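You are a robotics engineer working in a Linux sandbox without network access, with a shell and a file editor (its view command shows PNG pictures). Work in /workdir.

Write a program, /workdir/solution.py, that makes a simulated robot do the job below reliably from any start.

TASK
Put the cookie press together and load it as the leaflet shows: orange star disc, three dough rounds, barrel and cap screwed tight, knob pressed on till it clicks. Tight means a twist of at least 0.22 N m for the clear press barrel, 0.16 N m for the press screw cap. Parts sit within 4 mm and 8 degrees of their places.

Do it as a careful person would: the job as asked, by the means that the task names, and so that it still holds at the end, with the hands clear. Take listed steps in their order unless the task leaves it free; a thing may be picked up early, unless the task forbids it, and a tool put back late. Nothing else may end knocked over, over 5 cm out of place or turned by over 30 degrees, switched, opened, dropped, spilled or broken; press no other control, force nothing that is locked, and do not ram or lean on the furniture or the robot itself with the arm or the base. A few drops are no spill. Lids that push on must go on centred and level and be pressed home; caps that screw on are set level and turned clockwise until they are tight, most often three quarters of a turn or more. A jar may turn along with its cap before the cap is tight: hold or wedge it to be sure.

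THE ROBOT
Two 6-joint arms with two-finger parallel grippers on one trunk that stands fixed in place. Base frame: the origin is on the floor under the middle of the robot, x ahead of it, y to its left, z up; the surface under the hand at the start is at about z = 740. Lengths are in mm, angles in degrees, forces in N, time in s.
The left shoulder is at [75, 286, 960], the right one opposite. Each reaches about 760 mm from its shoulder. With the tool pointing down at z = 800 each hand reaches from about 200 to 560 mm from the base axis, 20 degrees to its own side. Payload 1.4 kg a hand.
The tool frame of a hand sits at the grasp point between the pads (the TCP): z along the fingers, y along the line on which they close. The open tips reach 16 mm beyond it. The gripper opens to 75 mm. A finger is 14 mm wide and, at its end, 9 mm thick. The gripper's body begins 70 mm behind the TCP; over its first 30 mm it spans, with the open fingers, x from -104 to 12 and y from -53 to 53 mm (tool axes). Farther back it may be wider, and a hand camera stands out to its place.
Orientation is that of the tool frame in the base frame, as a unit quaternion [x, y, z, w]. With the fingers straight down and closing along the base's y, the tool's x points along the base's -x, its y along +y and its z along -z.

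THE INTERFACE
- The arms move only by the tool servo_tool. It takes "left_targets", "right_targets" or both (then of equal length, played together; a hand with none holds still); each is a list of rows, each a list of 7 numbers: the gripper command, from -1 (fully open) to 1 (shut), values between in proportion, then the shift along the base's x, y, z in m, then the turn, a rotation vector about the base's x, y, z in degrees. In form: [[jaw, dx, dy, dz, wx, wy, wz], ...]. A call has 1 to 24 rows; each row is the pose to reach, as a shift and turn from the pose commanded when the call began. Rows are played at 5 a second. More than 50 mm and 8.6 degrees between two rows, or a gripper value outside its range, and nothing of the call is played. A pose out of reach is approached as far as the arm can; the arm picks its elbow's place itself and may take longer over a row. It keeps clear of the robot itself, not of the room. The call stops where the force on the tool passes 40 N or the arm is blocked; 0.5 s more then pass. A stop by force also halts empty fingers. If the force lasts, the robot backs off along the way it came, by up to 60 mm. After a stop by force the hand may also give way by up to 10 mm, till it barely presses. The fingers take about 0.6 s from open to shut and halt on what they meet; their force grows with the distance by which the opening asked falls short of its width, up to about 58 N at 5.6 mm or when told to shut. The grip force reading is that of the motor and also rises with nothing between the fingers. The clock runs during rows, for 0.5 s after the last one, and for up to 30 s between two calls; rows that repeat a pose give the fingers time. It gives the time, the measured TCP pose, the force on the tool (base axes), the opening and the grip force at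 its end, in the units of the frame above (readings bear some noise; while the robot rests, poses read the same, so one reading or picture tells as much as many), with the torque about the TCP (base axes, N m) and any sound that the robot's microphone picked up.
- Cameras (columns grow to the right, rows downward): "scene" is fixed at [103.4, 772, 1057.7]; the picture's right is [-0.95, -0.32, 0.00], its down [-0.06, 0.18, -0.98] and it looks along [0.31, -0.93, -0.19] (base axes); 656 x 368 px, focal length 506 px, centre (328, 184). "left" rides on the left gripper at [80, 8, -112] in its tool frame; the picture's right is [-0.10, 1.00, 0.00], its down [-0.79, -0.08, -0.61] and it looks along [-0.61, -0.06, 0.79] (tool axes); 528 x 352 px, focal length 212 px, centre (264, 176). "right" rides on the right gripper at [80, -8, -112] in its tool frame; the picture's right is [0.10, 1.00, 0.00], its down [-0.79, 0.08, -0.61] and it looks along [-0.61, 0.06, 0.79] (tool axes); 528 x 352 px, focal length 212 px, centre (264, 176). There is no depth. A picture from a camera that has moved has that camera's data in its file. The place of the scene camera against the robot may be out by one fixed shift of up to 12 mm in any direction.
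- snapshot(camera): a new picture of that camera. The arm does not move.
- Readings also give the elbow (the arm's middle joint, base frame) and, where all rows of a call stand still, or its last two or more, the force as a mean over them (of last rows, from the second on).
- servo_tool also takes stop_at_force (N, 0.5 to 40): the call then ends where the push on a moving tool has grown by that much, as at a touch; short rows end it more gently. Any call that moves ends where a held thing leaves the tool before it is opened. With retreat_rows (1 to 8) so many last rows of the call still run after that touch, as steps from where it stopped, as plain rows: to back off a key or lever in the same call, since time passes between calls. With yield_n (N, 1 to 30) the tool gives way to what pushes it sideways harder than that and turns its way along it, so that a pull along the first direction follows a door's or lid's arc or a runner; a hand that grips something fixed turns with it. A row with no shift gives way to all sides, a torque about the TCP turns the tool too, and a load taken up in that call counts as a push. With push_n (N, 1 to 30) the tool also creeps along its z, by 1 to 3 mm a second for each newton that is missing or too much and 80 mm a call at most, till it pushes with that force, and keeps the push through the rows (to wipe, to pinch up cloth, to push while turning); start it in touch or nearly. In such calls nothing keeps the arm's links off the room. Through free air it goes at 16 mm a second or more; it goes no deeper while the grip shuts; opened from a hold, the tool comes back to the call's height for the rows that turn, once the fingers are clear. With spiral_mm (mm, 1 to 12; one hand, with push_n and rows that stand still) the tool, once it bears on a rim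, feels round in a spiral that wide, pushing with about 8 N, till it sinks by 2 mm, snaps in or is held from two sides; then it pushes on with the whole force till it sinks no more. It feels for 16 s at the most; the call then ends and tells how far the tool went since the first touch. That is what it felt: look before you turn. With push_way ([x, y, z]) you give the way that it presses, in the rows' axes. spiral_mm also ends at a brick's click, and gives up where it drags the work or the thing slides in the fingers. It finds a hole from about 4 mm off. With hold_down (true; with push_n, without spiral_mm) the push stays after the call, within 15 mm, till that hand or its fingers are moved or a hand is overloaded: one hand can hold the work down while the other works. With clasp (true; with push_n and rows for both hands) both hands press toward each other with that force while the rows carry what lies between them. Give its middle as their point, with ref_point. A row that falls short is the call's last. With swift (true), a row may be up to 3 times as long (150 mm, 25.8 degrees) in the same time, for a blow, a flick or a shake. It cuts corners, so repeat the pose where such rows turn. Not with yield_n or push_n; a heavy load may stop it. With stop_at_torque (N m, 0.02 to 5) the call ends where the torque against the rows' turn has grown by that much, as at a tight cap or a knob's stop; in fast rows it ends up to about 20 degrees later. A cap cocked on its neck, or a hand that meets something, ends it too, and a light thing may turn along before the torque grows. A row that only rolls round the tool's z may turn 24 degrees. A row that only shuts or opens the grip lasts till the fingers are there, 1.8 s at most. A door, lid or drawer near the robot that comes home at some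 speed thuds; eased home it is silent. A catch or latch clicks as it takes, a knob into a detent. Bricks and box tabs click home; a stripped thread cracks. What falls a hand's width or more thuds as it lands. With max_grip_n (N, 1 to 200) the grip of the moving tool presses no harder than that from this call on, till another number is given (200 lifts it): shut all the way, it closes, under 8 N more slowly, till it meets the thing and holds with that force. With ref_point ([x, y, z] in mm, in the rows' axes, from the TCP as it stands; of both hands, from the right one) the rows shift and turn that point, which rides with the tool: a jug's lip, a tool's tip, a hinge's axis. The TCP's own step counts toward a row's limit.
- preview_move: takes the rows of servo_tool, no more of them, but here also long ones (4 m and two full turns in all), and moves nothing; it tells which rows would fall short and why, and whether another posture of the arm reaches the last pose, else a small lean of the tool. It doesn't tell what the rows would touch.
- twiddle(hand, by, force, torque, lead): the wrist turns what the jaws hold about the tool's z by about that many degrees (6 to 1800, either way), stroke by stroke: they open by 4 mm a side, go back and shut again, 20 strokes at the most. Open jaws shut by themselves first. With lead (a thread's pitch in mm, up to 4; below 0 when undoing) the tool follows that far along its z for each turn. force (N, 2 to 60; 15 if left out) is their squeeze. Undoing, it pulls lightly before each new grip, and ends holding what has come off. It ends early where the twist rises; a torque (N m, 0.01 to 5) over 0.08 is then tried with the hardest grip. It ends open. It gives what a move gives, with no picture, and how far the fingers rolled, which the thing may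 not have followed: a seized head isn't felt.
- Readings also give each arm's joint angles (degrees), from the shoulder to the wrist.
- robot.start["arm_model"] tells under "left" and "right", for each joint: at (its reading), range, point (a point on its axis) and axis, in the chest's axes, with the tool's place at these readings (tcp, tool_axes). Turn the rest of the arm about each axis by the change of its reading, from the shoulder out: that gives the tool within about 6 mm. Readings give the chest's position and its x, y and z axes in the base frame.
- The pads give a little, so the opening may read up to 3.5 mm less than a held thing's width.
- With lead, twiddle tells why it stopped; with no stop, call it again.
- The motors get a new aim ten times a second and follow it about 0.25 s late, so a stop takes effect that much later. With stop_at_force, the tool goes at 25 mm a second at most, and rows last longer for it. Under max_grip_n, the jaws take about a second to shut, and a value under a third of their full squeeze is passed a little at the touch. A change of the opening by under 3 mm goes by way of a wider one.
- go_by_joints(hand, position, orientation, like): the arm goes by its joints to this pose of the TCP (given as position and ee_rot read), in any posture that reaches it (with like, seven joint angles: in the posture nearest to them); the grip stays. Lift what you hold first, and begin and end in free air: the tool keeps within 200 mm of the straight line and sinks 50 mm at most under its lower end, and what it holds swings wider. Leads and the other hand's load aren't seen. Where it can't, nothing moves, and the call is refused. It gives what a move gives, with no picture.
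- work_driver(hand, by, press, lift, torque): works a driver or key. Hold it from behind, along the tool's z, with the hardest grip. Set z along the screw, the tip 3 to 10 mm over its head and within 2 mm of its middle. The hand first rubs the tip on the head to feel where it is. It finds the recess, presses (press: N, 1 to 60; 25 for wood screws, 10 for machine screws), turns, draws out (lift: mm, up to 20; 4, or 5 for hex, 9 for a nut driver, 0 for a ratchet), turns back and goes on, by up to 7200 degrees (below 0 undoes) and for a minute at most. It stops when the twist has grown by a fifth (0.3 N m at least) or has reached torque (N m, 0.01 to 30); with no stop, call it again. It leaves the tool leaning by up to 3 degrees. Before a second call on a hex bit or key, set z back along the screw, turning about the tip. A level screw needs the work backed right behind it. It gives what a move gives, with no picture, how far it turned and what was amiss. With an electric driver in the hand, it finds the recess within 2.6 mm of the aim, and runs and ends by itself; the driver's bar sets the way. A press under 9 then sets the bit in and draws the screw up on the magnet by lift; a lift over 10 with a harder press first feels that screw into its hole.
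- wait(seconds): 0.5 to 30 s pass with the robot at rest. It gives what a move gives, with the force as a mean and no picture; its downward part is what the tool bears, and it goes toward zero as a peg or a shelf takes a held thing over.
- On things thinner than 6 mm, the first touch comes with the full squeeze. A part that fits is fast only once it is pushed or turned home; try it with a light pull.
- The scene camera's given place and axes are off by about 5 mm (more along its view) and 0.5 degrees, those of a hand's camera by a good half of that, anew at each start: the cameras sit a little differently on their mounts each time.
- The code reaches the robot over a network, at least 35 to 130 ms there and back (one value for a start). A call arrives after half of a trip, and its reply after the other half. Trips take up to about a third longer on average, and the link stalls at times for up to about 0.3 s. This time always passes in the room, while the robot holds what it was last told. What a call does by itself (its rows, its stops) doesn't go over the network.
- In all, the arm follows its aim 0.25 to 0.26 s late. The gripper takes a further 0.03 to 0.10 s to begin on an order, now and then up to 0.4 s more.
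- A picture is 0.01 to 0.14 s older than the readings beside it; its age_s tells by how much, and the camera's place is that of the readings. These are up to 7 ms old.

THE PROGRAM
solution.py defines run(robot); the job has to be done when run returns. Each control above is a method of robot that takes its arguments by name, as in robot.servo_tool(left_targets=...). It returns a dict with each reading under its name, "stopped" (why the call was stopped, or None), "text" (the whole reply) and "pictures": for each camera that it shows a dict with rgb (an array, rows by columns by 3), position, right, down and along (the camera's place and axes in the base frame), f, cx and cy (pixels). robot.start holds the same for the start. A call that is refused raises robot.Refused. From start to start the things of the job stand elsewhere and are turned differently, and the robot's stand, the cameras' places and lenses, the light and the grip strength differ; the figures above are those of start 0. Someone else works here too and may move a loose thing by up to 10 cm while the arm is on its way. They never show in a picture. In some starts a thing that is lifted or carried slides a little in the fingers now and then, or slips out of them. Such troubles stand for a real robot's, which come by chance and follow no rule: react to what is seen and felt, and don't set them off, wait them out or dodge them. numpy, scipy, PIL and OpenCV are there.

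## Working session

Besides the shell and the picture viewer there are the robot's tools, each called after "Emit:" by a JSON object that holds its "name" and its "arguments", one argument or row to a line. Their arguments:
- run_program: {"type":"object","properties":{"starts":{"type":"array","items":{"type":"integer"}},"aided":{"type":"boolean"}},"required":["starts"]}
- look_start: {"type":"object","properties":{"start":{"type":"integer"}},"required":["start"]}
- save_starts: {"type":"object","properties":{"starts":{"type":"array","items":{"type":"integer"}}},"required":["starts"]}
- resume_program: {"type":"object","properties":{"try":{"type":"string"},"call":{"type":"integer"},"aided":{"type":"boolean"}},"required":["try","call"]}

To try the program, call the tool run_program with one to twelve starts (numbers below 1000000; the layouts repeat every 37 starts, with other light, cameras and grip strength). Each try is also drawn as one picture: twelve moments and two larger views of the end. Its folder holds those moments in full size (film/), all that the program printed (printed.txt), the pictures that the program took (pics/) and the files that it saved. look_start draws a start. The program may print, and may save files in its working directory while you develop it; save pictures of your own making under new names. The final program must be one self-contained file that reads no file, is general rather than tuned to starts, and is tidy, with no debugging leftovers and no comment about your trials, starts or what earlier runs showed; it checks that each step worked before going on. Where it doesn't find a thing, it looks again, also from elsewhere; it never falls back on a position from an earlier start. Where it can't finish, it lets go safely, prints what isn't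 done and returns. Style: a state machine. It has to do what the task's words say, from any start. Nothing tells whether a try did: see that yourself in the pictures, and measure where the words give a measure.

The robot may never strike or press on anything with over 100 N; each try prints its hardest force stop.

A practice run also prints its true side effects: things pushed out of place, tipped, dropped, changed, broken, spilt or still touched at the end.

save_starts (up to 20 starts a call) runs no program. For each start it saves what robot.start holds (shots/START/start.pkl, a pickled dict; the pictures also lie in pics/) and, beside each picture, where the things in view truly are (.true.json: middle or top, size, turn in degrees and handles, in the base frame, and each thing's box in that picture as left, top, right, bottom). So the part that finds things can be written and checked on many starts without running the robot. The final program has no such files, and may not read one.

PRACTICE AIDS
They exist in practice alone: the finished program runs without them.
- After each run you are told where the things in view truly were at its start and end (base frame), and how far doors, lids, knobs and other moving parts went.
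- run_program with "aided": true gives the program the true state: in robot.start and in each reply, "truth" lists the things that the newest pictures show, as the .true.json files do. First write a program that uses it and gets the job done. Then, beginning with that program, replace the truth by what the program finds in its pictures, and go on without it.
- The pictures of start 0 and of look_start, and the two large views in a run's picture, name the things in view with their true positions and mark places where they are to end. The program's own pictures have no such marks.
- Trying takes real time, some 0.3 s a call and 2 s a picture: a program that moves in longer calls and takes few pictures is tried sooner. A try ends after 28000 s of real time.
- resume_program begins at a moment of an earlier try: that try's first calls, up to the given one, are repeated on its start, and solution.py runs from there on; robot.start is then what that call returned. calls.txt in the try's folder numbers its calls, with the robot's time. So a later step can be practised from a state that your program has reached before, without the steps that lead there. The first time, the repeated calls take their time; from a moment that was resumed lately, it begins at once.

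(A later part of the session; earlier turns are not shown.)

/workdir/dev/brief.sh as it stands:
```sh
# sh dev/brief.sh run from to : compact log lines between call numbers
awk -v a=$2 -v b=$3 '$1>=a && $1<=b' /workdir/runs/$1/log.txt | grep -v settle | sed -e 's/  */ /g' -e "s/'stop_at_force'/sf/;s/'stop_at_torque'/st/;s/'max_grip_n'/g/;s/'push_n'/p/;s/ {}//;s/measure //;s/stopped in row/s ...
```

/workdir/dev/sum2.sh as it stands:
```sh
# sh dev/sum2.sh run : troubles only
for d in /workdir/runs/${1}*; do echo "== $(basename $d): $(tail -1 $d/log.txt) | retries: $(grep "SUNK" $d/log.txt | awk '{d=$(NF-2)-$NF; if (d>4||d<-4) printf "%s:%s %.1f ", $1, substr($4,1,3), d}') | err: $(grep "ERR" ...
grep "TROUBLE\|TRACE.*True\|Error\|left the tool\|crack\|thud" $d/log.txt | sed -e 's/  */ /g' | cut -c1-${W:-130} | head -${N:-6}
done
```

Emit:
{"name": "run_program", "arguments": {
  "starts": [4,15,29,31,32,33,34,35,36,40,47,55],
  "aided": true
}}

```text
start 4: the program ran to its end; ended at 794 s after 473 calls; force stops 0; side effects: none; picture: runs/050_start4/film.png
truly, at the start (base frame, mm): press foot ring middle [505.0, -165.0, 752.0], turned 11.0 degrees; orange star disc middle [299.0, 96.0, 760.0], turned -86.0 degrees; cocoa dough round middle [461.0, -71.0, 752.0], turned -158.0 degrees; vanilla dough round middle [309.0, -210.0, 755.0], turned -151.0 degrees; cocoa dough round middle [214.0, -50.0, 752.0], turned -136.0 degrees; press plunger middle [361.0, -13.0, 785.0], turned 47.0 degrees; clear press barrel middle [363.0, 198.0, 787.0], turned -139.0 degrees; press screw cap middle [515.0, 47.0, 748.0], turned 12.0 degrees; red press knob middle [505.0, 168.0, 754.0], turned 9.0 degrees; blue clover disc middle [379.0, 101.0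, 760.0], turned -86.0 degrees; wooden disc rest middle [299.0, 96.0, 749.0], turned -86.0 degrees; yellow flower disc middle [219.0, 90.0, 760.0], turned -86.0 degrees; small white board middle [306.0, -158.0, 743.0], turned -86.0 degrees; yellow carton middle [348.0, 364.0, 754.0], turned -95.0 degrees; brown carton middle [238.0, 364.0, 754.0], turned -86.0 degrees; clear square lid middle [283.0, -422.0, 760.0], turned -90.0 degrees
truly, at the end (base frame, mm): press foot ring middle [450.0, -187.0, 752.0], turned 29.0 degrees; cocoa dough round middle [450.0, -186.0, 765.0], turned -169.0 degrees; vanilla dough round middle [450.0, -187.0, 789.0], turned -160.0 degrees; cocoa dough round middle [451.0, -185.0, 813.0], turned -143.0 degrees; press plunger middle [450.0, -186.0, 870.0], turned -5.0 degrees; clear press barrel middle [450.0, -187.0, 800.0], turned -27.0 degrees; press screw cap middle [450.0, -187.0, 845.0], turned -179.0 degrees; red press knob middle [450.0, -186.0, 919.0], turned -9.0 degrees; clear square lid middle [283.0, -422.0, 760.0], turned -90.0 degrees; yellow carton middle [348.0, 364.0, 754.0], turned -95.0 degrees; red divider strip middle [416.0, -527.0, 760.0], turned -90.0 degrees; green carton middle [458.0, 364.0, 754.0], turned -87.0 degrees; clear gift box middle [283.0, -622.0, 758.0], turned -90.0 degrees; small white board middle [302.0, -158.0, 743.0], turned -86.0 degrees; red divider strip middle [449.0, -527.0, 760.0], turned -90.0 degrees; wooden strip rack middle [466.0, -527.0, 749.0], turned -90.0 degrees
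truly, parts that move: pink cookie mailer right inner wall turns from 90 (shut) to 0 (open) degrees: -0 at the start, -0 to -0 on the way, -0 at the end; pink cookie mailer right wall top turns from 90 (shut) to 0 (open) degrees: -0 at the start, -0 to -0 on the way, -0 at the end; pink cookie mailer right outer wall turns from 90 (shut) to 0 (open) degrees: -0 at the start, -0 to -0 on the way, -0 at the end; pink cookie mailer right front ear turns from 90 (shut) to 0 (open) degrees: -0 at the start, -0 to -0 on the way, -0 at the end; pink cookie mailer right back ear turns from 90 (shut) to 0 (open) degrees: 0 at the start, 0 to 0 on the way, 0 at the end
done 8 t 794.1 cpu 54

start 15: the program ran to its end; ended at 1186 s after 691 calls; force stops 0; side effects: none; picture: runs/050_start15/film.png
truly, at the start (base frame, mm): press foot ring middle [510.0, -19.0, 752.0], turned -93.0 degrees; orange star disc middle [294.0, 49.0, 760.0], turned -84.0 degrees; cocoa dough round middle [530.0, -269.0, 752.0], turned -159.0 degrees; vanilla dough round middle [203.0, -80.0, 752.0], turned 127.0 degrees; cocoa dough round middle [239.0, -277.0, 752.0], turned 148.0 degrees; press plunger middle [280.0, -104.0, 785.0], turned 57.0 degrees; clear press barrel middle [410.0, 146.0, 787.0], turned 50.0 degrees; press screw cap middle [539.0, -147.0, 748.0], turned 144.0 degrees; red press knob middle [383.0, -88.0, 754.0], turned -90.0 degrees; yellow flower disc middle [214.0, 41.0, 760.0], turned -84.0 degrees; wooden disc rest middle [294.0, 49.0, 749.0], turned -84.0 degrees; small white board middle [313.0, -186.0, 743.0], turned -90.0 degrees; blue clover disc middle [373.0, 57.0, 760.0], turned -84.0 degrees; clear square lid middle [283.0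, -472.0, 760.0], turned -90.0 degrees; brown carton middle [238.0, 314.0, 754.0], turned -86.0 degrees; yellow carton middle [348.0, 314.0, 754.0], turned -95.0 degrees
truly, at the end (base frame, mm): press foot ring middle [381.0, -28.0, 752.0], turned 53.0 degrees; orange star disc middle [381.0, -29.0, 750.0], turned -94.0 degrees; cocoa dough round middle [382.0, -29.0, 765.0], turned -116.0 degrees; vanilla dough round middle [203.0, -80.0, 752.0], turned 127.0 degrees; cocoa dough round middle [239.0, -277.0, 752.0], turned 148.0 degrees; press plunger middle [280.0, -104.0, 785.0], turned 57.0 degrees; clear press barrel middle [381.0, -28.0, 800.0], turned -163.0 degrees; press screw cap middle [539.0, -147.0, 748.0], turned 144.0 degrees; red press knob middle [383.0, -88.0, 754.0], turned -90.0 degrees; clear square lid middle [283.0, -472.0, 760.0], turned -90.0 degrees; small white board middle [313.0, -186.0, 743.0], turned -90.0 degrees; red divider strip middle [416.0, -577.0, 760.0], turned -90.0 degrees; red divider strip middle [449.0, -577.0, 760.0], turned -90.0 degrees; clear gift box middle [283.0, -672.0, 758.0], turned -90.0 degrees; wooden strip rack middle [466.0, -577.0, 749.0], turned -90.0 degrees; red divider strip middle [482.0, -577.0, 760.0], turned -90.0 degrees
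truly, parts that move: pink cookie mailer right inner wall turns from 90 (shut) to 0 (open) degrees: -0 at the start, -0 to -0 on the way, -0 at the end; pink cookie mailer right back ear turns from 90 (shut) to 0 (open) degrees: 0 at the start, 0 to 0 on the way, 0 at the end; pink cookie mailer right wall top turns from 90 (shut) to 0 (open) degrees: -0 at the start, -0 to -0 on the way, -0 at the end; pink cookie mailer right outer wall turns from 90 (shut) to 0 (open) degrees: -0 at the start, -0 to -0 on the way, -0 at the end; pink cookie mailer right lid wing turns from 90 (shut) to 0 (open) degrees: 0 at the start, 0 to 0 on the way, 0 at the end; pink cookie mailer right front ear turns from 90 (shut) to 0 (open) degrees: -0 at the start, -0 to -0 on the way, -0 at the end; pink cookie mailer front wall turns from 90 (shut) to 0 (open) degrees: 0 at the start, 0 to 0 on the way, 0 at the end
relocate: there is no way to take the vanilla round
relocate: the vanilla round doesn't stay put
relocate: the vanilla round doesn't stay put
relocate: there is no way to take the vanilla round
relocate: the vanilla round doesn't stay put
relocate: the vanilla round doesn't stay put
relocate: the vanilla round doesn't stay put
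relocate: the vanilla round doesn't stay put
not done: vanilla round, cocoa round, plunger, cap, knob
done 3 t 1185.8 cpu 174

start 29: the program ran to its end; ended at 925 s after 568 calls; force stops 0; side effects: none; picture: runs/050_start29/film.png
truly, at the start (base frame, mm): press foot ring middle [318.0, -229.0, 752.0], turned -6.0 degrees; orange star disc middle [337.0, 121.0, 760.0], turned -86.0 degrees; cocoa dough round middle [339.0, -79.0, 758.0], turned -177.0 degrees; vanilla dough round middle [540.0, -177.0, 752.0], turned 20.0 degrees; cocoa dough round middle [240.0, 205.0, 752.0], turned 59.0 degrees; press plunger middle [546.0, -26.0, 785.0], turned -101.0 degrees; clear press barrel middle [283.0, 21.0, 787.0], turned 38.0 degrees; press screw cap middle [444.0, 8.0, 748.0], turned -72.0 degrees; red press knob middle [419.0, 262.0, 754.0], turned 22.0 degrees; yellow flower disc middle [257.0, 115.0, 760.0], turned -86.0 degrees; wooden disc rest middle [337.0, 121.0, 749.0], turned -86.0 degrees; small white board middle [382.0, -112.0, 743.0], turned -101.0 degrees; blue clover disc middle [417.0, 127.0, 760.0], turned -86.0 degrees; yellow carton middle [348.0, 364.0, 754.0], turned -95.0 degrees; brown carton middle [238.0, 364.0, 754.0], turned -86.0 degrees; green carton middle [458.0, 364.0, 754.0], turned -87.0 degrees
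truly, at the end (base frame, mm): press foot ring middle [216.0, -85.0, 752.0], turned 125.0 degrees; cocoa dough round middle [217.0, -85.0, 765.0], turned -173.0 degrees; vanilla dough round middle [218.0, -84.0, 789.0], turned -145.0 degrees; cocoa dough round middle [217.0, -84.0, 813.0], turned 80.0 degrees; press plunger middle [216.0, -84.0, 870.0], turned -23.0 degrees; clear press barrel middle [216.0, -85.0, 800.0], turned -13.0 degrees; press screw cap middle [216.0, -85.0, 845.0], turned -172.0 degrees; red press knob middle [216.0, -84.0, 919.0], turned -39.0 degrees; brown carton middle [238.0, 364.0, 754.0], turned -86.0 degrees; clear square lid middle [283.0, -422.0, 760.0], turned -90.0 degrees; yellow carton middle [348.0, 364.0, 754.0], turned -95.0 degrees; pink cookie mailer right inner wall middle [300.0, 473.0, 741.0], turned to -0.0 degrees (shut 90.0, open 0.0); red divider strip middle [416.0, -527.0, 760.0], turned -90.0 degrees; green carton middle [458.0, 364.0, 754.0], turned -87.0 degrees; clear gift box middle [283.0, -622.0, 758.0], turned -90.0 degrees; red divider strip middle [449.0, -527.0, 760.0], turned -90.0 degrees
truly, parts that move: pink cookie mailer right inner wall turns from 90 (shut) to 0 (open) degrees: -0 at the start, -0 to -0 on the way, -0 at the end; pink cookie mailer right wall top turns from 90 (shut) to 0 (open) degrees: -0 at the start, -0 to -0 on the way, -0 at the end; pink cookie mailer right outer wall turns from 90 (shut) to 0 (open) degrees: -0 at the start, -0 to -0 on the way, -0 at the end; pink cookie mailer right front ear turns from 90 (shut) to 0 (open) degrees: -0 at the start, -0 to -0 on the way, -0 at the end
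tighten: the barrel isn't tight yet
tighten: the cap isn't tight yet
done 8 t 924.8 cpu 67

start 31: the program ran to its end; ended at 737 s after 411 calls; force stops 0; side effects: none; picture: runs/050_start31/film.png
truly, at the start (base frame, mm): press foot ring middle [230.0, 14.0, 752.0], turned 152.0 degrees; orange star disc middle [366.0, 166.0, 760.0], turned -90.0 degrees; cocoa dough round middle [354.0, 90.0, 752.0], turned 82.0 degrees; vanilla dough round middle [523.0, 39.0, 752.0], turned -7.0 degrees; cocoa dough round middle [560.0, -163.0, 752.0], turned 71.0 degrees; press plunger middle [336.0, 20.0, 785.0], turned 128.0 degrees; clear press barrel middle [427.0, 71.0, 787.0], turned -122.0 degrees; press screw cap middle [415.0, -184.0, 748.0], turned -3.0 degrees; red press knob middle [496.0, 272.0, 754.0], turned 62.0 degrees; yellow flower disc middle [286.0, 166.0, 760.0], turned -90.0 degrees; small white board middle [363.0, -86.0, 743.0], turned -90.0 degrees; wooden disc rest middle [366.0, 166.0, 749.0], turned -90.0 degrees; blue clover disc middle [446.0, 165.0, 760.0], turned -90.0 degrees; brown carton middle [288.0, 414.0, 754.0], turned -86.0 degrees; yellow carton middle [398.0, 414.0, 754.0], turned -95.0 degrees; green carton middle [508.0, 414.0, 754.0], turned -87.0 degrees
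truly, at the end (base frame, mm): press foot ring middle [268.0, 82.0, 752.0], turned 156.0 degrees; cocoa dough round middle [268.0, 82.0, 765.0], turned 88.0 degrees; vanilla dough round middle [269.0, 83.0, 789.0], turned -36.0 degrees; cocoa dough round middle [267.0, 83.0, 813.0], turned -147.0 degrees; press plunger middle [267.0, 82.0, 870.0], turned 114.0 degrees; clear press barrel middle [268.0, 82.0, 800.0], turned 20.0 degrees; press screw cap middle [268.0, 82.0, 845.0], turned -149.0 degrees; red press knob middle [267.0, 82.0, 919.0], turned 18.0 degrees; clear square lid middle [333.0, -372.0, 760.0], turned -90.0 degrees; yellow carton middle [398.0, 414.0, 754.0], turned -95.0 degrees; clear gift box middle [333.0, -572.0, 758.0], turned -90.0 degrees; yellow flower disc middle [286.0, 166.0, 760.0], turned -90.0 degrees; red divider strip middle [466.0, -477.0, 760.0], turned -90.0 degrees; wooden disc rest middle [366.0, 166.0, 749.0], turned -90.0 degrees; green carton middle [508.0, 414.0, 754.0], turned -87.0 degrees; red divider strip middle [499.0, -477.0, 760.0], turned -90.0 degrees
truly, parts that move: pink cookie mailer right inner wall turns from 90 (shut) to 0 (open) degrees: -0 at the start, -0 to -0 on the way, -0 at the end; pink cookie mailer right wall top turns from 90 (shut) to 0 (open) degrees: -0 at the start, -0 to -0 on the way, -0 at the end; pink cookie mailer right front ear turns from 90 (shut) to 0 (open) degrees: -0 at the start, -0 to -0 on the way, -0 at the end; pink cookie mailer right outer wall turns from 90 (shut) to 0 (open) degrees: -0 at the start, -0 to -0 on the way, -0 at the end
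done 8 t 736.5 cpu 50

start 32: the program ran to its end; ended at 877 s after 521 calls; force stops 0; side effects: none; picture: runs/050_start32/film.png
truly, at the start (base frame, mm): press foot ring middle [330.0, -63.0, 752.0], turned -91.0 degrees; orange star disc middle [361.0, 92.0, 760.0], turned -88.0 degrees; cocoa dough round middle [257.0, -27.0, 752.0], turned 66.0 degrees; vanilla dough round middle [322.0, -149.0, 758.0], turned -13.0 degrees; cocoa dough round middle [516.0, -68.0, 752.0], turned 121.0 degrees; press plunger middle [517.0, -226.0, 785.0], turned -168.0 degrees; clear press barrel middle [348.0, -272.0, 787.0], turned -137.0 degrees; press screw cap middle [421.0, -44.0, 748.0], turned 95.0 degrees; red press knob middle [586.0, 23.0, 754.0], turned 6.0 degrees; yellow flower disc middle [281.0, 89.0, 760.0], turned -88.0 degrees; small white board middle [363.0, -186.0, 743.0], turned -90.0 degrees; wooden disc rest middle [361.0, 92.0, 749.0], turned -88.0 degrees; blue clover disc middle [441.0, 95.0, 760.0], turned -88.0 degrees; clear square lid middle [333.0, -472.0, 760.0], turned -90.0 degrees; brown carton middle [288.0, 314.0, 754.0], turned -86.0 degrees; yellow carton middle [398.0, 314.0, 754.0], turned -95.0 degrees
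truly, at the end (base frame, mm): press foot ring middle [356.0, -79.0, 752.0], turned -99.0 degrees; cocoa dough round middle [356.0, -80.0, 813.0], turned -53.0 degrees; vanilla dough round middle [355.0, -79.0, 789.0], turned 62.0 degrees; cocoa dough round middle [356.0, -78.0, 765.0], turned 49.0 degrees; press plunger middle [356.0, -78.0, 870.0], turned -73.0 degrees; clear press barrel middle [356.0, -79.0, 800.0], turned 62.0 degrees; press screw cap middle [356.0, -79.0, 845.0], turned -120.0 degrees; red press knob middle [356.0, -78.0, 919.0], turned -18.0 degrees; brown carton middle [288.0, 314.0, 754.0], turned -86.0 degrees; clear square lid middle [333.0, -472.0, 760.0], turned -90.0 degrees; pink cookie mailer right front ear middle [271.0, 497.0, 741.0], turned to -0.0 degrees (shut 90.0, open 0.0); pink cookie mailer right inner wall middle [350.0, 423.0, 741.0], turned to -0.0 degrees (shut 90.0, open 0.0); pink cookie mailer right outer wall middle [350.0, 486.0, 741.0], turned to -0.0 degrees (shut 90.0, open 0.0); yellow carton middle [398.0, 314.0, 754.0], turned -95.0 degrees; pink cookie mailer front wall middle [270.0, 609.0, 741.0], turned to 0.0 degrees (shut 90.0, open 0.0); pink cookie mailer right back ear middle [429.0, 497.0, 741.0], turned to 0.0 degrees (shut 90.0, open 0.0)
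truly, parts that move: pink cookie mailer right inner wall turns from 90 (shut) to 0 (open) degrees: -0 at the start, -0 to -0 on the way, -0 at the end; pink cookie mailer right wall top turns from 90 (shut) to 0 (open) degrees: -0 at the start, -0 to -0 on the way, -0 at the end; pink cookie mailer right outer wall turns from 90 (shut) to 0 (open) degrees: -0 at the start, -0 to -0 on the way, -0 at the end; pink cookie mailer right front ear turns from 90 (shut) to 0 (open) degrees: -0 at the start, -0 to -0 on the way, -0 at the end; pink cookie mailer front wall turns from 90 (shut) to 0 (open) degrees: 0 at the start, 0 to 0 on the way, 0 at the end; pink cookie mailer right back ear turns from 90 (shut) to 0 (open) degrees: 0 at the start, 0 to 0 on the way, 0 at the end
feel_disc: the disc doesn't lie flat
line_up: the press has left its place
done 8 t 876.9 cpu 61

start 33: the program ran to its end; ended at 729 s after 437 calls; force stops 0; side effects: none; picture: runs/050_start33/film.png
truly, at the start (base frame, mm): press foot ring middle [401.0, -58.0, 752.0], turned -146.0 degrees; orange star disc middle [421.0, 99.0, 760.0], turned -78.0 degrees; cocoa dough round middle [312.0, -28.0, 752.0], turned -140.0 degrees; vanilla dough round middle [621.0, -43.0, 752.0], turned -38.0 degrees; cocoa dough round middle [391.0, -154.0, 758.0], turned -148.0 degrees; press plunger middle [569.0, -232.0, 785.0], turned 17.0 degrees; clear press barrel middle [581.0, -119.0, 787.0], turned 172.0 degrees; press screw cap middle [647.0, -219.0, 748.0], turned -174.0 degrees; red press knob middle [485.0, -64.0, 754.0], turned -55.0 degrees; yellow flower disc middle [343.0, 82.0, 760.0], turned -78.0 degrees; wooden disc rest middle [421.0, 99.0,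 749.0], turned -78.0 degrees; small white board middle [411.0, -188.0, 743.0], turned -103.0 degrees; blue clover disc middle [499.0, 117.0, 760.0], turned -78.0 degrees; brown carton middle [338.0, 314.0, 754.0], turned -86.0 degrees; clear square lid middle [383.0, -472.0, 760.0], turned -90.0 degrees; yellow carton middle [448.0, 314.0, 754.0], turned -95.0 degrees
truly, at the end (base frame, mm): press foot ring middle [410.0, -68.0, 752.0], turned -153.0 degrees; orange star disc middle [409.0, -69.0, 750.0], turned -107.0 degrees; cocoa dough round middle [409.0, -69.0, 765.0], turned -172.0 degrees; vanilla dough round middle [408.0, -69.0, 789.0], turned -25.0 degrees; cocoa dough round middle [409.0, -69.0, 813.0], turned -119.0 degrees; press plunger middle [409.0, -68.0, 870.0], turned -95.0 degrees; clear press barrel middle [410.0, -68.0, 800.0], turned -7.0 degrees; press screw cap middle [410.0, -68.0, 845.0], turned 27.0 degrees; red press knob middle [409.0, -68.0, 919.0], turned -50.0 degrees; brown carton middle [338.0, 314.0, 754.0], turned -86.0 degrees; pink cookie mailer right front ear middle [321.0, 497.0, 741.0], turned to -0.0 degrees (shut 90.0, open 0.0); clear square lid middle [383.0, -472.0, 760.0], turned -90.0 degrees; pink cookie mailer right inner wall middle [400.0, 423.0, 741.0], turned to -0.0 degrees (shut 90.0, open 0.0); pink cookie mailer right wall top middle [400.0, 454.0, 741.0], turned to -0.0 degrees (shut 90.0, open 0.0); pink cookie mailer right outer wall middle [400.0, 486.0, 741.0], turned to -0.0 degrees (shut 90.0, open 0.0); yellow carton middle [448.0, 314.0, 754.0], turned -95.0 degrees
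truly, parts that move: pink cookie mailer right inner wall turns from 90 (shut) to 0 (open) degrees: -0 at the start, -0 to -0 on the way, -0 at the end; pink cookie mailer right wall top turns from 90 (shut) to 0 (open) degrees: -0 at the start, -0 to -0 on the way, -0 at the end; pink cookie mailer right front ear turns from 90 (shut) to 0 (open) degrees: -0 at the start, -0 to -0 on the way, -0 at the end; pink cookie mailer right outer wall turns from 90 (shut) to 0 (open) degrees: -0 at the start, -0 to -0 on the way, -0 at the end
fetch: the fingers missed the orange disc
done 8 t 728.7 cpu 55

start 34: the program ran to its end; ended at 678 s after 395 calls; force stops 0; side effects: none; picture: runs/050_start34/film.png
truly, at the start (base frame, mm): press foot ring middle [334.0, -105.0, 752.0], turned 1.0 degrees; orange star disc middle [406.0, 57.0, 760.0], turned -98.0 degrees; cocoa dough round middle [373.0, -329.0, 752.0], turned -128.0 degrees; vanilla dough round middle [482.0, -143.0, 752.0], turned 133.0 degrees; cocoa dough round middle [542.0, -318.0, 752.0], turned -174.0 degrees; press plunger middle [583.0, 97.0, 785.0], turned -110.0 degrees; clear press barrel middle [567.0, -71.0, 787.0], turned -138.0 degrees; press screw cap middle [585.0, -213.0, 748.0], turned -75.0 degrees; red press knob middle [385.0, -35.0, 754.0], turned -105.0 degrees; yellow flower disc middle [326.0, 68.0, 760.0], turned -98.0 degrees; wooden disc rest middle [406.0, 57.0, 749.0], turned -98.0 degrees; small white board middle [413.0, -236.0, 743.0], turned -90.0 degrees; blue clover disc middle [485.0, 47.0, 760.0], turned -98.0 degrees; brown carton middle [338.0, 264.0, 754.0], turned -86.0 degrees; clear square lid middle [383.0, -522.0, 760.0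], turned -90.0 degrees; yellow carton middle [448.0, 264.0, 754.0], turned -95.0 degrees
truly, at the end (base frame, mm): press foot ring middle [351.0, -97.0, 752.0], turned -11.0 degrees; cocoa dough round middle [352.0, -97.0, 765.0], turned -98.0 degrees; vanilla dough round middle [351.0, -96.0, 789.0], turned 147.0 degrees; cocoa dough round middle [351.0, -95.0, 813.0], turned -144.0 degrees; press plunger middle [351.0, -97.0, 870.0], turned -153.0 degrees; clear press barrel middle [351.0, -97.0, 800.0], turned 34.0 degrees; press screw cap middle [351.0, -97.0, 845.0], turned 122.0 degrees; red press knob middle [351.0, -97.0, 919.0], turned -94.0 degrees; pink cookie mailer right front ear middle [321.0, 447.0, 741.0], turned to -0.0 degrees (shut 90.0, open 0.0); brown carton middle [338.0, 264.0, 754.0], turned -86.0 degrees; pink cookie mailer right outer wall middle [400.0, 436.0, 741.0], turned to -0.0 degrees (shut 90.0, open 0.0); clear square lid middle [383.0, -522.0, 760.0], turned -90.0 degrees; pink cookie mailer front wall middle [320.0, 559.0, 741.0], turned to 0.0 degrees (shut 90.0, open 0.0); small white board middle [413.0, -236.0, 743.0], turned -90.0 degrees; yellow carton middle [448.0, 264.0, 754.0], turned -95.0 degrees; pink cookie mailer middle [400.0, 559.0, 741.0], turned -90.0 degrees
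truly, parts that move: pink cookie mailer right inner wall turns from 90 (shut) to 0 (open) degrees: -0 at the start, -0 to -0 on the way, -0 at the end; pink cookie mailer right wall top turns from 90 (shut) to 0 (open) degrees: -0 at the start, -0 to -0 on the way, -0 at the end; pink cookie mailer right front ear turns from 90 (shut) to 0 (open) degrees: -0 at the start, -0 to -0 on the way, -0 at the end; pink cookie mailer right outer wall turns from 90 (shut) to 0 (open) degrees: -0 at the start, -0 to -0 on the way, -0 at the end; pink cookie mailer front wall turns from 90 (shut) to 0 (open) degrees: 0 at the start, 0 to 0 on the way, 0 at the end
done 8 t 677.9 cpu 52

start 35: the program ran to its end; ended at 748 s after 446 calls; force stops 0; side effects: none; picture: runs/050_start35/film.png
truly, at the start (base frame, mm): press foot ring middle [350.0, 100.0, 752.0], turned 27.0 degrees; orange star disc middle [338.0, 216.0, 760.0], turned -81.0 degrees; cocoa dough round middle [452.0, -167.0, 752.0], turned -136.0 degrees; vanilla dough round middle [216.0, -125.0, 752.0], turned 29.0 degrees; cocoa dough round middle [422.0, -90.0, 758.0], turned 36.0 degrees; press plunger middle [402.0, -4.0, 785.0], turned 10.0 degrees; clear press barrel middle [492.0, 114.0, 787.0], turned 107.0 degrees; press screw cap middle [582.0, -44.0, 748.0], turned -128.0 degrees; red press knob middle [522.0, 275.0, 754.0], turned 47.0 degrees; yellow flower disc middle [259.0, 204.0, 760.0], turned -81.0 degrees; wooden disc rest middle [338.0, 216.0, 749.0], turned -81.0 degrees; blue clover disc middle [417.0, 228.0, 760.0], turned -81.0 degrees; small white board middle [363.0, -86.0, 743.0], turned -90.0 degrees; brown carton middle [288.0, 414.0, 754.0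], turned -86.0 degrees; yellow carton middle [398.0, 414.0, 754.0], turned -95.0 degrees; green carton middle [508.0, 414.0, 754.0], turned -87.0 degrees
truly, at the end (base frame, mm): press foot ring middle [346.0, 96.0, 752.0], turned 17.0 degrees; cocoa dough round middle [346.0, 96.0, 813.0], turned -18.0 degrees; vanilla dough round middle [345.0, 96.0, 789.0], turned 1.0 degrees; cocoa dough round middle [347.0, 97.0, 765.0], turned 92.0 degrees; press plunger middle [346.0, 96.0, 870.0], turned 7.0 degrees; clear press barrel middle [346.0, 96.0, 800.0], turned -111.0 degrees; press screw cap middle [346.0, 96.0, 845.0], turned 70.0 degrees; red press knob middle [346.0, 96.0, 919.0], turned 14.0 degrees; clear square lid middle [333.0, -372.0, 760.0], turned -90.0 degrees; yellow carton middle [398.0, 414.0, 754.0], turned -95.0 degrees; yellow flower disc middle [259.0, 204.0, 760.0], turned -81.0 degrees; clear gift box middle [333.0, -572.0, 758.0], turned -90.0 degrees; wooden disc rest middle [338.0, 216.0, 749.0], turned -81.0 degrees; red divider strip middle [467.0, -477.0, 760.0], turned -90.0 degrees; blue clover disc middle [417.0, 228.0, 760.0], turned -81.0 degrees; red divider strip middle [500.0, -477.0, 760.0], turned -90.0 degrees
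truly, parts that move: pink cookie mailer right inner wall turns from 90 (shut) to 0 (open) degrees: -0 at the start, -0 to -0 on the way, -0 at the end; pink cookie mailer right wall top turns from 90 (shut) to 0 (open) degrees: -0 at the start, -0 to -0 on the way, -0 at the end
relocate: the right hand lost its load
done 8 t 747.8 cpu 51

start 36: the program ran to its end; ended at 815 s after 493 calls; force stops 0; side effects: none; picture: runs/050_start36/film.png
truly, at the start (base frame, mm): press foot ring middle [349.0, 122.0, 752.0], turned -173.0 degrees; orange star disc middle [368.0, 214.0, 760.0], turned -90.0 degrees; cocoa dough round middle [244.0, 131.0, 752.0], turned 163.0 degrees; vanilla dough round middle [378.0, -2.0, 758.0], turned 29.0 degrees; cocoa dough round middle [243.0, -46.0, 752.0], turned 56.0 degrees; press plunger middle [576.0, -75.0, 785.0], turned -123.0 degrees; clear press barrel middle [363.0, 371.0, 787.0], turned -170.0 degrees; press screw cap middle [477.0, -144.0, 748.0], turned 36.0 degrees; red press knob middle [555.0, 265.0, 754.0], turned -105.0 degrees; brown carton middle [288.0, 464.0, 754.0], turned -86.0 degrees; yellow carton middle [398.0, 464.0, 754.0], turned -95.0 degrees; small white board middle [415.0, -2.0, 743.0], turned -74.0 degrees; yellow flower disc middle [288.0, 214.0, 760.0], turned -90.0 degrees; wooden disc rest middle [368.0, 214.0, 749.0], turned -90.0 degrees; blue clover disc middle [448.0, 214.0, 760.0], turned -90.0 degrees; pink cookie mailer right inner wall middle [350.0, 573.0, 741.0], turned to -0.0 degrees (shut 90.0, open 0.0)
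truly, at the end (base frame, mm): press foot ring middle [437.0, 107.0, 752.0], turned -178.0 degrees; cocoa dough round middle [437.0, 106.0, 765.0], turned 170.0 degrees; vanilla dough round middle [438.0, 108.0, 789.0], turned 50.0 degrees; cocoa dough round middle [438.0, 106.0, 813.0], turned 89.0 degrees; press plunger middle [437.0, 107.0, 870.0], turned -81.0 degrees; clear press barrel middle [437.0, 107.0, 800.0], turned -49.0 degrees; press screw cap middle [437.0, 107.0, 845.0], turned -102.0 degrees; red press knob middle [437.0, 107.0, 919.0], turned -128.0 degrees; brown carton middle [288.0, 464.0, 754.0], turned -86.0 degrees; clear square lid middle [333.0, -322.0, 760.0], turned -90.0 degrees; clear gift box middle [333.0, -522.0, 758.0], turned -90.0 degrees; yellow flower disc middle [288.0, 214.0, 760.0], turned -90.0 degrees; yellow carton middle [398.0, 464.0, 754.0], turned -95.0 degrees; red divider strip middle [466.0, -427.0, 760.0], turned -90.0 degrees; wooden disc rest middle [368.0, 214.0, 749.0], turned -90.0 degrees; red divider strip middle [499.0, -427.0, 760.0], turned -90.0 degrees
truly, parts that move: pink cookie mailer right inner wall turns from 90 (shut) to 0 (open) degrees: -0 at the start, -0 to -0 on the way, -0 at the end; pink cookie mailer right front ear turns from 90 (shut) to 0 (open) degrees: -0 at the start, -0 to -0 on the way, -0 at the end
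done 8 t 815.3 cpu 56

start 40: the program ran to its end; ended at 757 s after 456 calls; force stops 0; side effects: none; picture: runs/050_start40/film.png
truly, at the start (base frame, mm): press foot ring middle [365.0, -30.0, 752.0], turned -159.0 degrees; orange star disc middle [504.0, 82.0, 760.0], turned -101.0 degrees; cocoa dough round middle [377.0, -202.0, 758.0], turned -125.0 degrees; vanilla dough round middle [690.0, -89.0, 752.0], turned -173.0 degrees; cocoa dough round middle [473.0, -230.0, 758.0], turned 51.0 degrees; press plunger middle [446.0, -62.0, 785.0], turned 80.0 degrees; clear press barrel middle [624.0, -262.0, 787.0], turned 159.0 degrees; press screw cap middle [603.0, -53.0, 748.0], turned -98.0 degrees; red press knob middle [693.0, 60.0, 754.0], turned 53.0 degrees; yellow flower disc middle [425.0, 97.0, 760.0], turned -101.0 degrees; small white board middle [456.0, -191.0, 743.0], turned -109.0 degrees; wooden disc rest middle [504.0, 82.0, 749.0], turned -101.0 degrees; brown carton middle [388.0, 314.0, 754.0], turned -86.0 degrees; blue clover disc middle [583.0, 68.0, 760.0], turned -101.0 degrees; clear square lid middle [433.0, -472.0, 760.0], turned -90.0 degrees; yellow carton middle [498.0, 314.0, 754.0], turned -95.0 degrees
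truly, at the end (base frame, mm): press foot ring middle [377.0, -41.0, 752.0], turned -171.0 degrees; cocoa dough round middle [377.0, -40.0, 765.0], turned -115.0 degrees; vanilla dough round middle [377.0, -40.0, 789.0], turned -161.0 degrees; cocoa dough round middle [378.0, -42.0, 813.0], turned 68.0 degrees; clear press barrel middle [377.0, -41.0, 800.0], turned -4.0 degrees; press screw cap middle [377.0, -41.0, 845.0], turned 88.0 degrees; red press knob middle [378.0, -42.0, 919.0], turned 26.0 degrees; brown carton middle [388.0, 314.0, 754.0], turned -86.0 degrees; pink cookie mailer right front ear middle [371.0, 497.0, 741.0], turned to -0.0 degrees (shut 90.0, open 0.0); clear square lid middle [433.0, -472.0, 760.0], turned -90.0 degrees; pink cookie mailer right inner wall middle [450.0, 423.0, 741.0], turned to -0.0 degrees (shut 90.0, open 0.0); pink cookie mailer right outer wall middle [450.0, 486.0, 741.0], turned to -0.0 degrees (shut 90.0, open 0.0); pink cookie mailer front wall middle [370.0, 609.0, 741.0], turned to 0.0 degrees (shut 90.0, open 0.0); small white board middle [456.0, -191.0, 743.0], turned -109.0 degrees; pink cookie mailer middle [450.0, 609.0, 741.0], turned -90.0 degrees; clear gift box middle [433.0, -672.0, 758.0], turned -90.0 degrees
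truly, parts that move: pink cookie mailer right inner wall turns from 90 (shut) to 0 (open) degrees: -0 at the start, -0 to -0 on the way, -0 at the end; pink cookie mailer right wall top turns from 90 (shut) to 0 (open) degrees: -0 at the start, -0 to -0 on the way, -0 at the end; pink cookie mailer right front ear turns from 90 (shut) to 0 (open) degrees: -0 at the start, -0 to -0 on the way, -0 at the end; pink cookie mailer right outer wall turns from 90 (shut) to 0 (open) degrees: -0 at the start, -0 to -0 on the way, -0 at the end; pink cookie mailer front wall turns from 90 (shut) to 0 (open) degrees: 0 at the start, 0 to 0 on the way, 0 at the end
done 8 t 756.6 cpu 55

start 47: the program ran to its end; ended at 753 s after 454 calls; force stops 0; side effects: none; picture: runs/050_start47/film.png
truly, at the start (base frame, mm): press foot ring middle [358.0, -42.0, 752.0], turned -1.0 degrees; orange star disc middle [486.0, 68.0, 760.0], turned -78.0 degrees; cocoa dough round middle [537.0, -259.0, 752.0], turned 151.0 degrees; vanilla dough round middle [507.0, -119.0, 756.0], turned 31.0 degrees; cocoa dough round middle [441.0, -95.0, 752.0], turned 13.0 degrees; press plunger middle [618.0, -54.0, 785.0], turned -88.0 degrees; clear press barrel middle [657.0, -117.0, 787.0], turned 1.0 degrees; press screw cap middle [624.0, -201.0, 748.0], turned 62.0 degrees; red press knob middle [547.0, -30.0, 754.0], turned -151.0 degrees; yellow flower disc middle [408.0, 50.0, 760.0], turned -78.0 degrees; small white board middle [437.0, -167.0, 743.0], turned -89.0 degrees; wooden disc rest middle [486.0, 68.0, 749.0], turned -78.0 degrees; brown carton middle [338.0, 314.0, 754.0], turned -86.0 degrees; blue clover disc middle [564.0, 85.0, 760.0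], turned -78.0 degrees; yellow carton middle [448.0, 314.0, 754.0], turned -95.0 degrees; clear square lid middle [383.0, -472.0, 760.0], turned -90.0 degrees
truly, at the end (base frame, mm): press foot ring middle [379.0, -44.0, 752.0], turned -10.0 degrees; orange star disc middle [379.0, -44.0, 750.0], turned -160.0 degrees; cocoa dough round middle [379.0, -44.0, 813.0], turned -107.0 degrees; vanilla dough round middle [379.0, -43.0, 789.0], turned -49.0 degrees; cocoa dough round middle [379.0, -43.0, 765.0], turned 16.0 degrees; press plunger middle [378.0, -45.0, 870.0], turned -109.0 degrees; clear press barrel middle [379.0, -44.0, 800.0], turned -174.0 degrees; press screw cap middle [379.0, -44.0, 845.0], turned -98.0 degrees; red press knob middle [378.0, -45.0, 919.0], turned -141.0 degrees; brown carton middle [338.0, 314.0, 754.0], turned -86.0 degrees; pink cookie mailer right front ear middle [321.0, 497.0, 741.0], turned to -0.0 degrees (shut 90.0, open 0.0); clear square lid middle [383.0, -472.0, 760.0], turned -90.0 degrees; pink cookie mailer right inner wall middle [400.0, 423.0, 741.0], turned to -0.0 degrees (shut 90.0, open 0.0); pink cookie mailer right outer wall middle [400.0, 486.0, 741.0], turned to -0.0 degrees (shut 90.0, open 0.0); yellow carton middle [448.0, 314.0, 754.0], turned -95.0 degrees; pink cookie mailer front wall middle [320.0, 609.0, 741.0], turned to 0.0 degrees (shut 90.0, open 0.0)
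truly, parts that move: pink cookie mailer right inner wall turns from 90 (shut) to 0 (open) degrees: -0 at the start, -0 to -0 on the way, -0 at the end; pink cookie mailer right wall top turns from 90 (shut) to 0 (open) degrees: -0 at the start, -0 to -0 on the way, -0 at the end; pink cookie mailer right front ear turns from 90 (shut) to 0 (open) degrees: -0 at the start, -0 to -0 on the way, -0 at the end; pink cookie mailer right outer wall turns from 90 (shut) to 0 (open) degrees: -0 at the start, -0 to -0 on the way, -0 at the end; pink cookie mailer front wall turns from 90 (shut) to 0 (open) degrees: 0 at the start, 0 to 0 on the way, 0 at the end
done 8 t 752.5 cpu 54

start 55: the program ran to its end; ended at 803 s after 478 calls; force stops 0; side effects: none; picture: runs/050_start55/film.png
truly, at the start (base frame, mm): press foot ring middle [458.0, 268.0, 752.0], turned 77.0 degrees; orange star disc middle [474.0, 115.0, 760.0], turned -91.0 degrees; cocoa dough round middle [377.0, -138.0, 755.0], turned 82.0 degrees; vanilla dough round middle [636.0, 51.0, 752.0], turned 133.0 degrees; cocoa dough round middle [369.0, 15.0, 752.0], turned -169.0 degrees; press plunger middle [631.0, -124.0, 785.0], turned 163.0 degrees; clear press barrel middle [608.0, 317.0, 787.0], turned 119.0 degrees; press screw cap middle [548.0, -181.0, 748.0], turned 92.0 degrees; red press knob middle [497.0, 43.0, 754.0], turned -130.0 degrees; clear square lid middle [433.0, -372.0, 760.0], turned -90.0 degrees; yellow flower disc middle [394.0, 116.0, 760.0], turned -91.0 degrees; brown carton middle [388.0, 414.0, 754.0], turned -86.0 degrees; clear gift box middle [433.0, -572.0, 758.0], turned -90.0 degrees; wooden disc rest middle [474.0, 115.0, 749.0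], turned -91.0 degrees; yellow carton middle [498.0, 414.0, 754.0], turned -95.0 degrees; red divider strip middle [566.0, -477.0, 760.0], turned -90.0 degrees
truly, at the end (base frame, mm): press foot ring middle [383.0, 206.0, 752.0], turned 57.0 degrees; cocoa dough round middle [384.0, 207.0, 813.0], turned 129.0 degrees; vanilla dough round middle [383.0, 204.0, 789.0], turned -5.0 degrees; cocoa dough round middle [383.0, 205.0, 765.0], turned -148.0 degrees; press plunger middle [383.0, 206.0, 870.0], turned -154.0 degrees; clear press barrel middle [383.0, 206.0, 800.0], turned -97.0 degrees; press screw cap middle [383.0, 206.0, 845.0], turned 27.0 degrees; red press knob middle [383.0, 206.0, 919.0], turned 134.0 degrees; brown carton middle [388.0, 414.0, 754.0], turned -86.0 degrees; clear square lid middle [433.0, -372.0, 760.0], turned -90.0 degrees; pink cookie mailer right front ear middle [371.0, 597.0, 741.0], turned to -0.0 degrees (shut 90.0, open 0.0); yellow carton middle [498.0, 414.0, 754.0], turned -95.0 degrees; pink cookie mailer right inner wall middle [450.0, 523.0, 741.0], turned to -0.0 degrees (shut 90.0, open 0.0); clear gift box middle [433.0, -572.0, 758.0], turned -90.0 degrees; pink cookie mailer right wall top middle [450.0, 554.0, 741.0], turned to -0.0 degrees (shut 90.0, open 0.0); pink cookie mailer right outer wall middle [450.0, 586.0, 741.0], turned to -0.0 degrees (shut 90.0, open 0.0)
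truly, parts that move: pink cookie mailer right inner wall turns from 90 (shut) to 0 (open) degrees: -0 at the start, -0 to -0 on the way, -0 at the end; pink cookie mailer right front ear turns from 90 (shut) to 0 (open) degrees: -0 at the start, -0 to -0 on the way, -0 at the end; pink cookie mailer right wall top turns from 90 (shut) to 0 (open) degrees: -0 at the start, -0 to -0 on the way, -0 at the end; pink cookie mailer right outer wall turns from 90 (shut) to 0 (open) degrees: -0 at the start, -0 to -0 on the way, -0 at the end
relocate: the left hand lost its load
done 8 t 802.6 cpu 53
```

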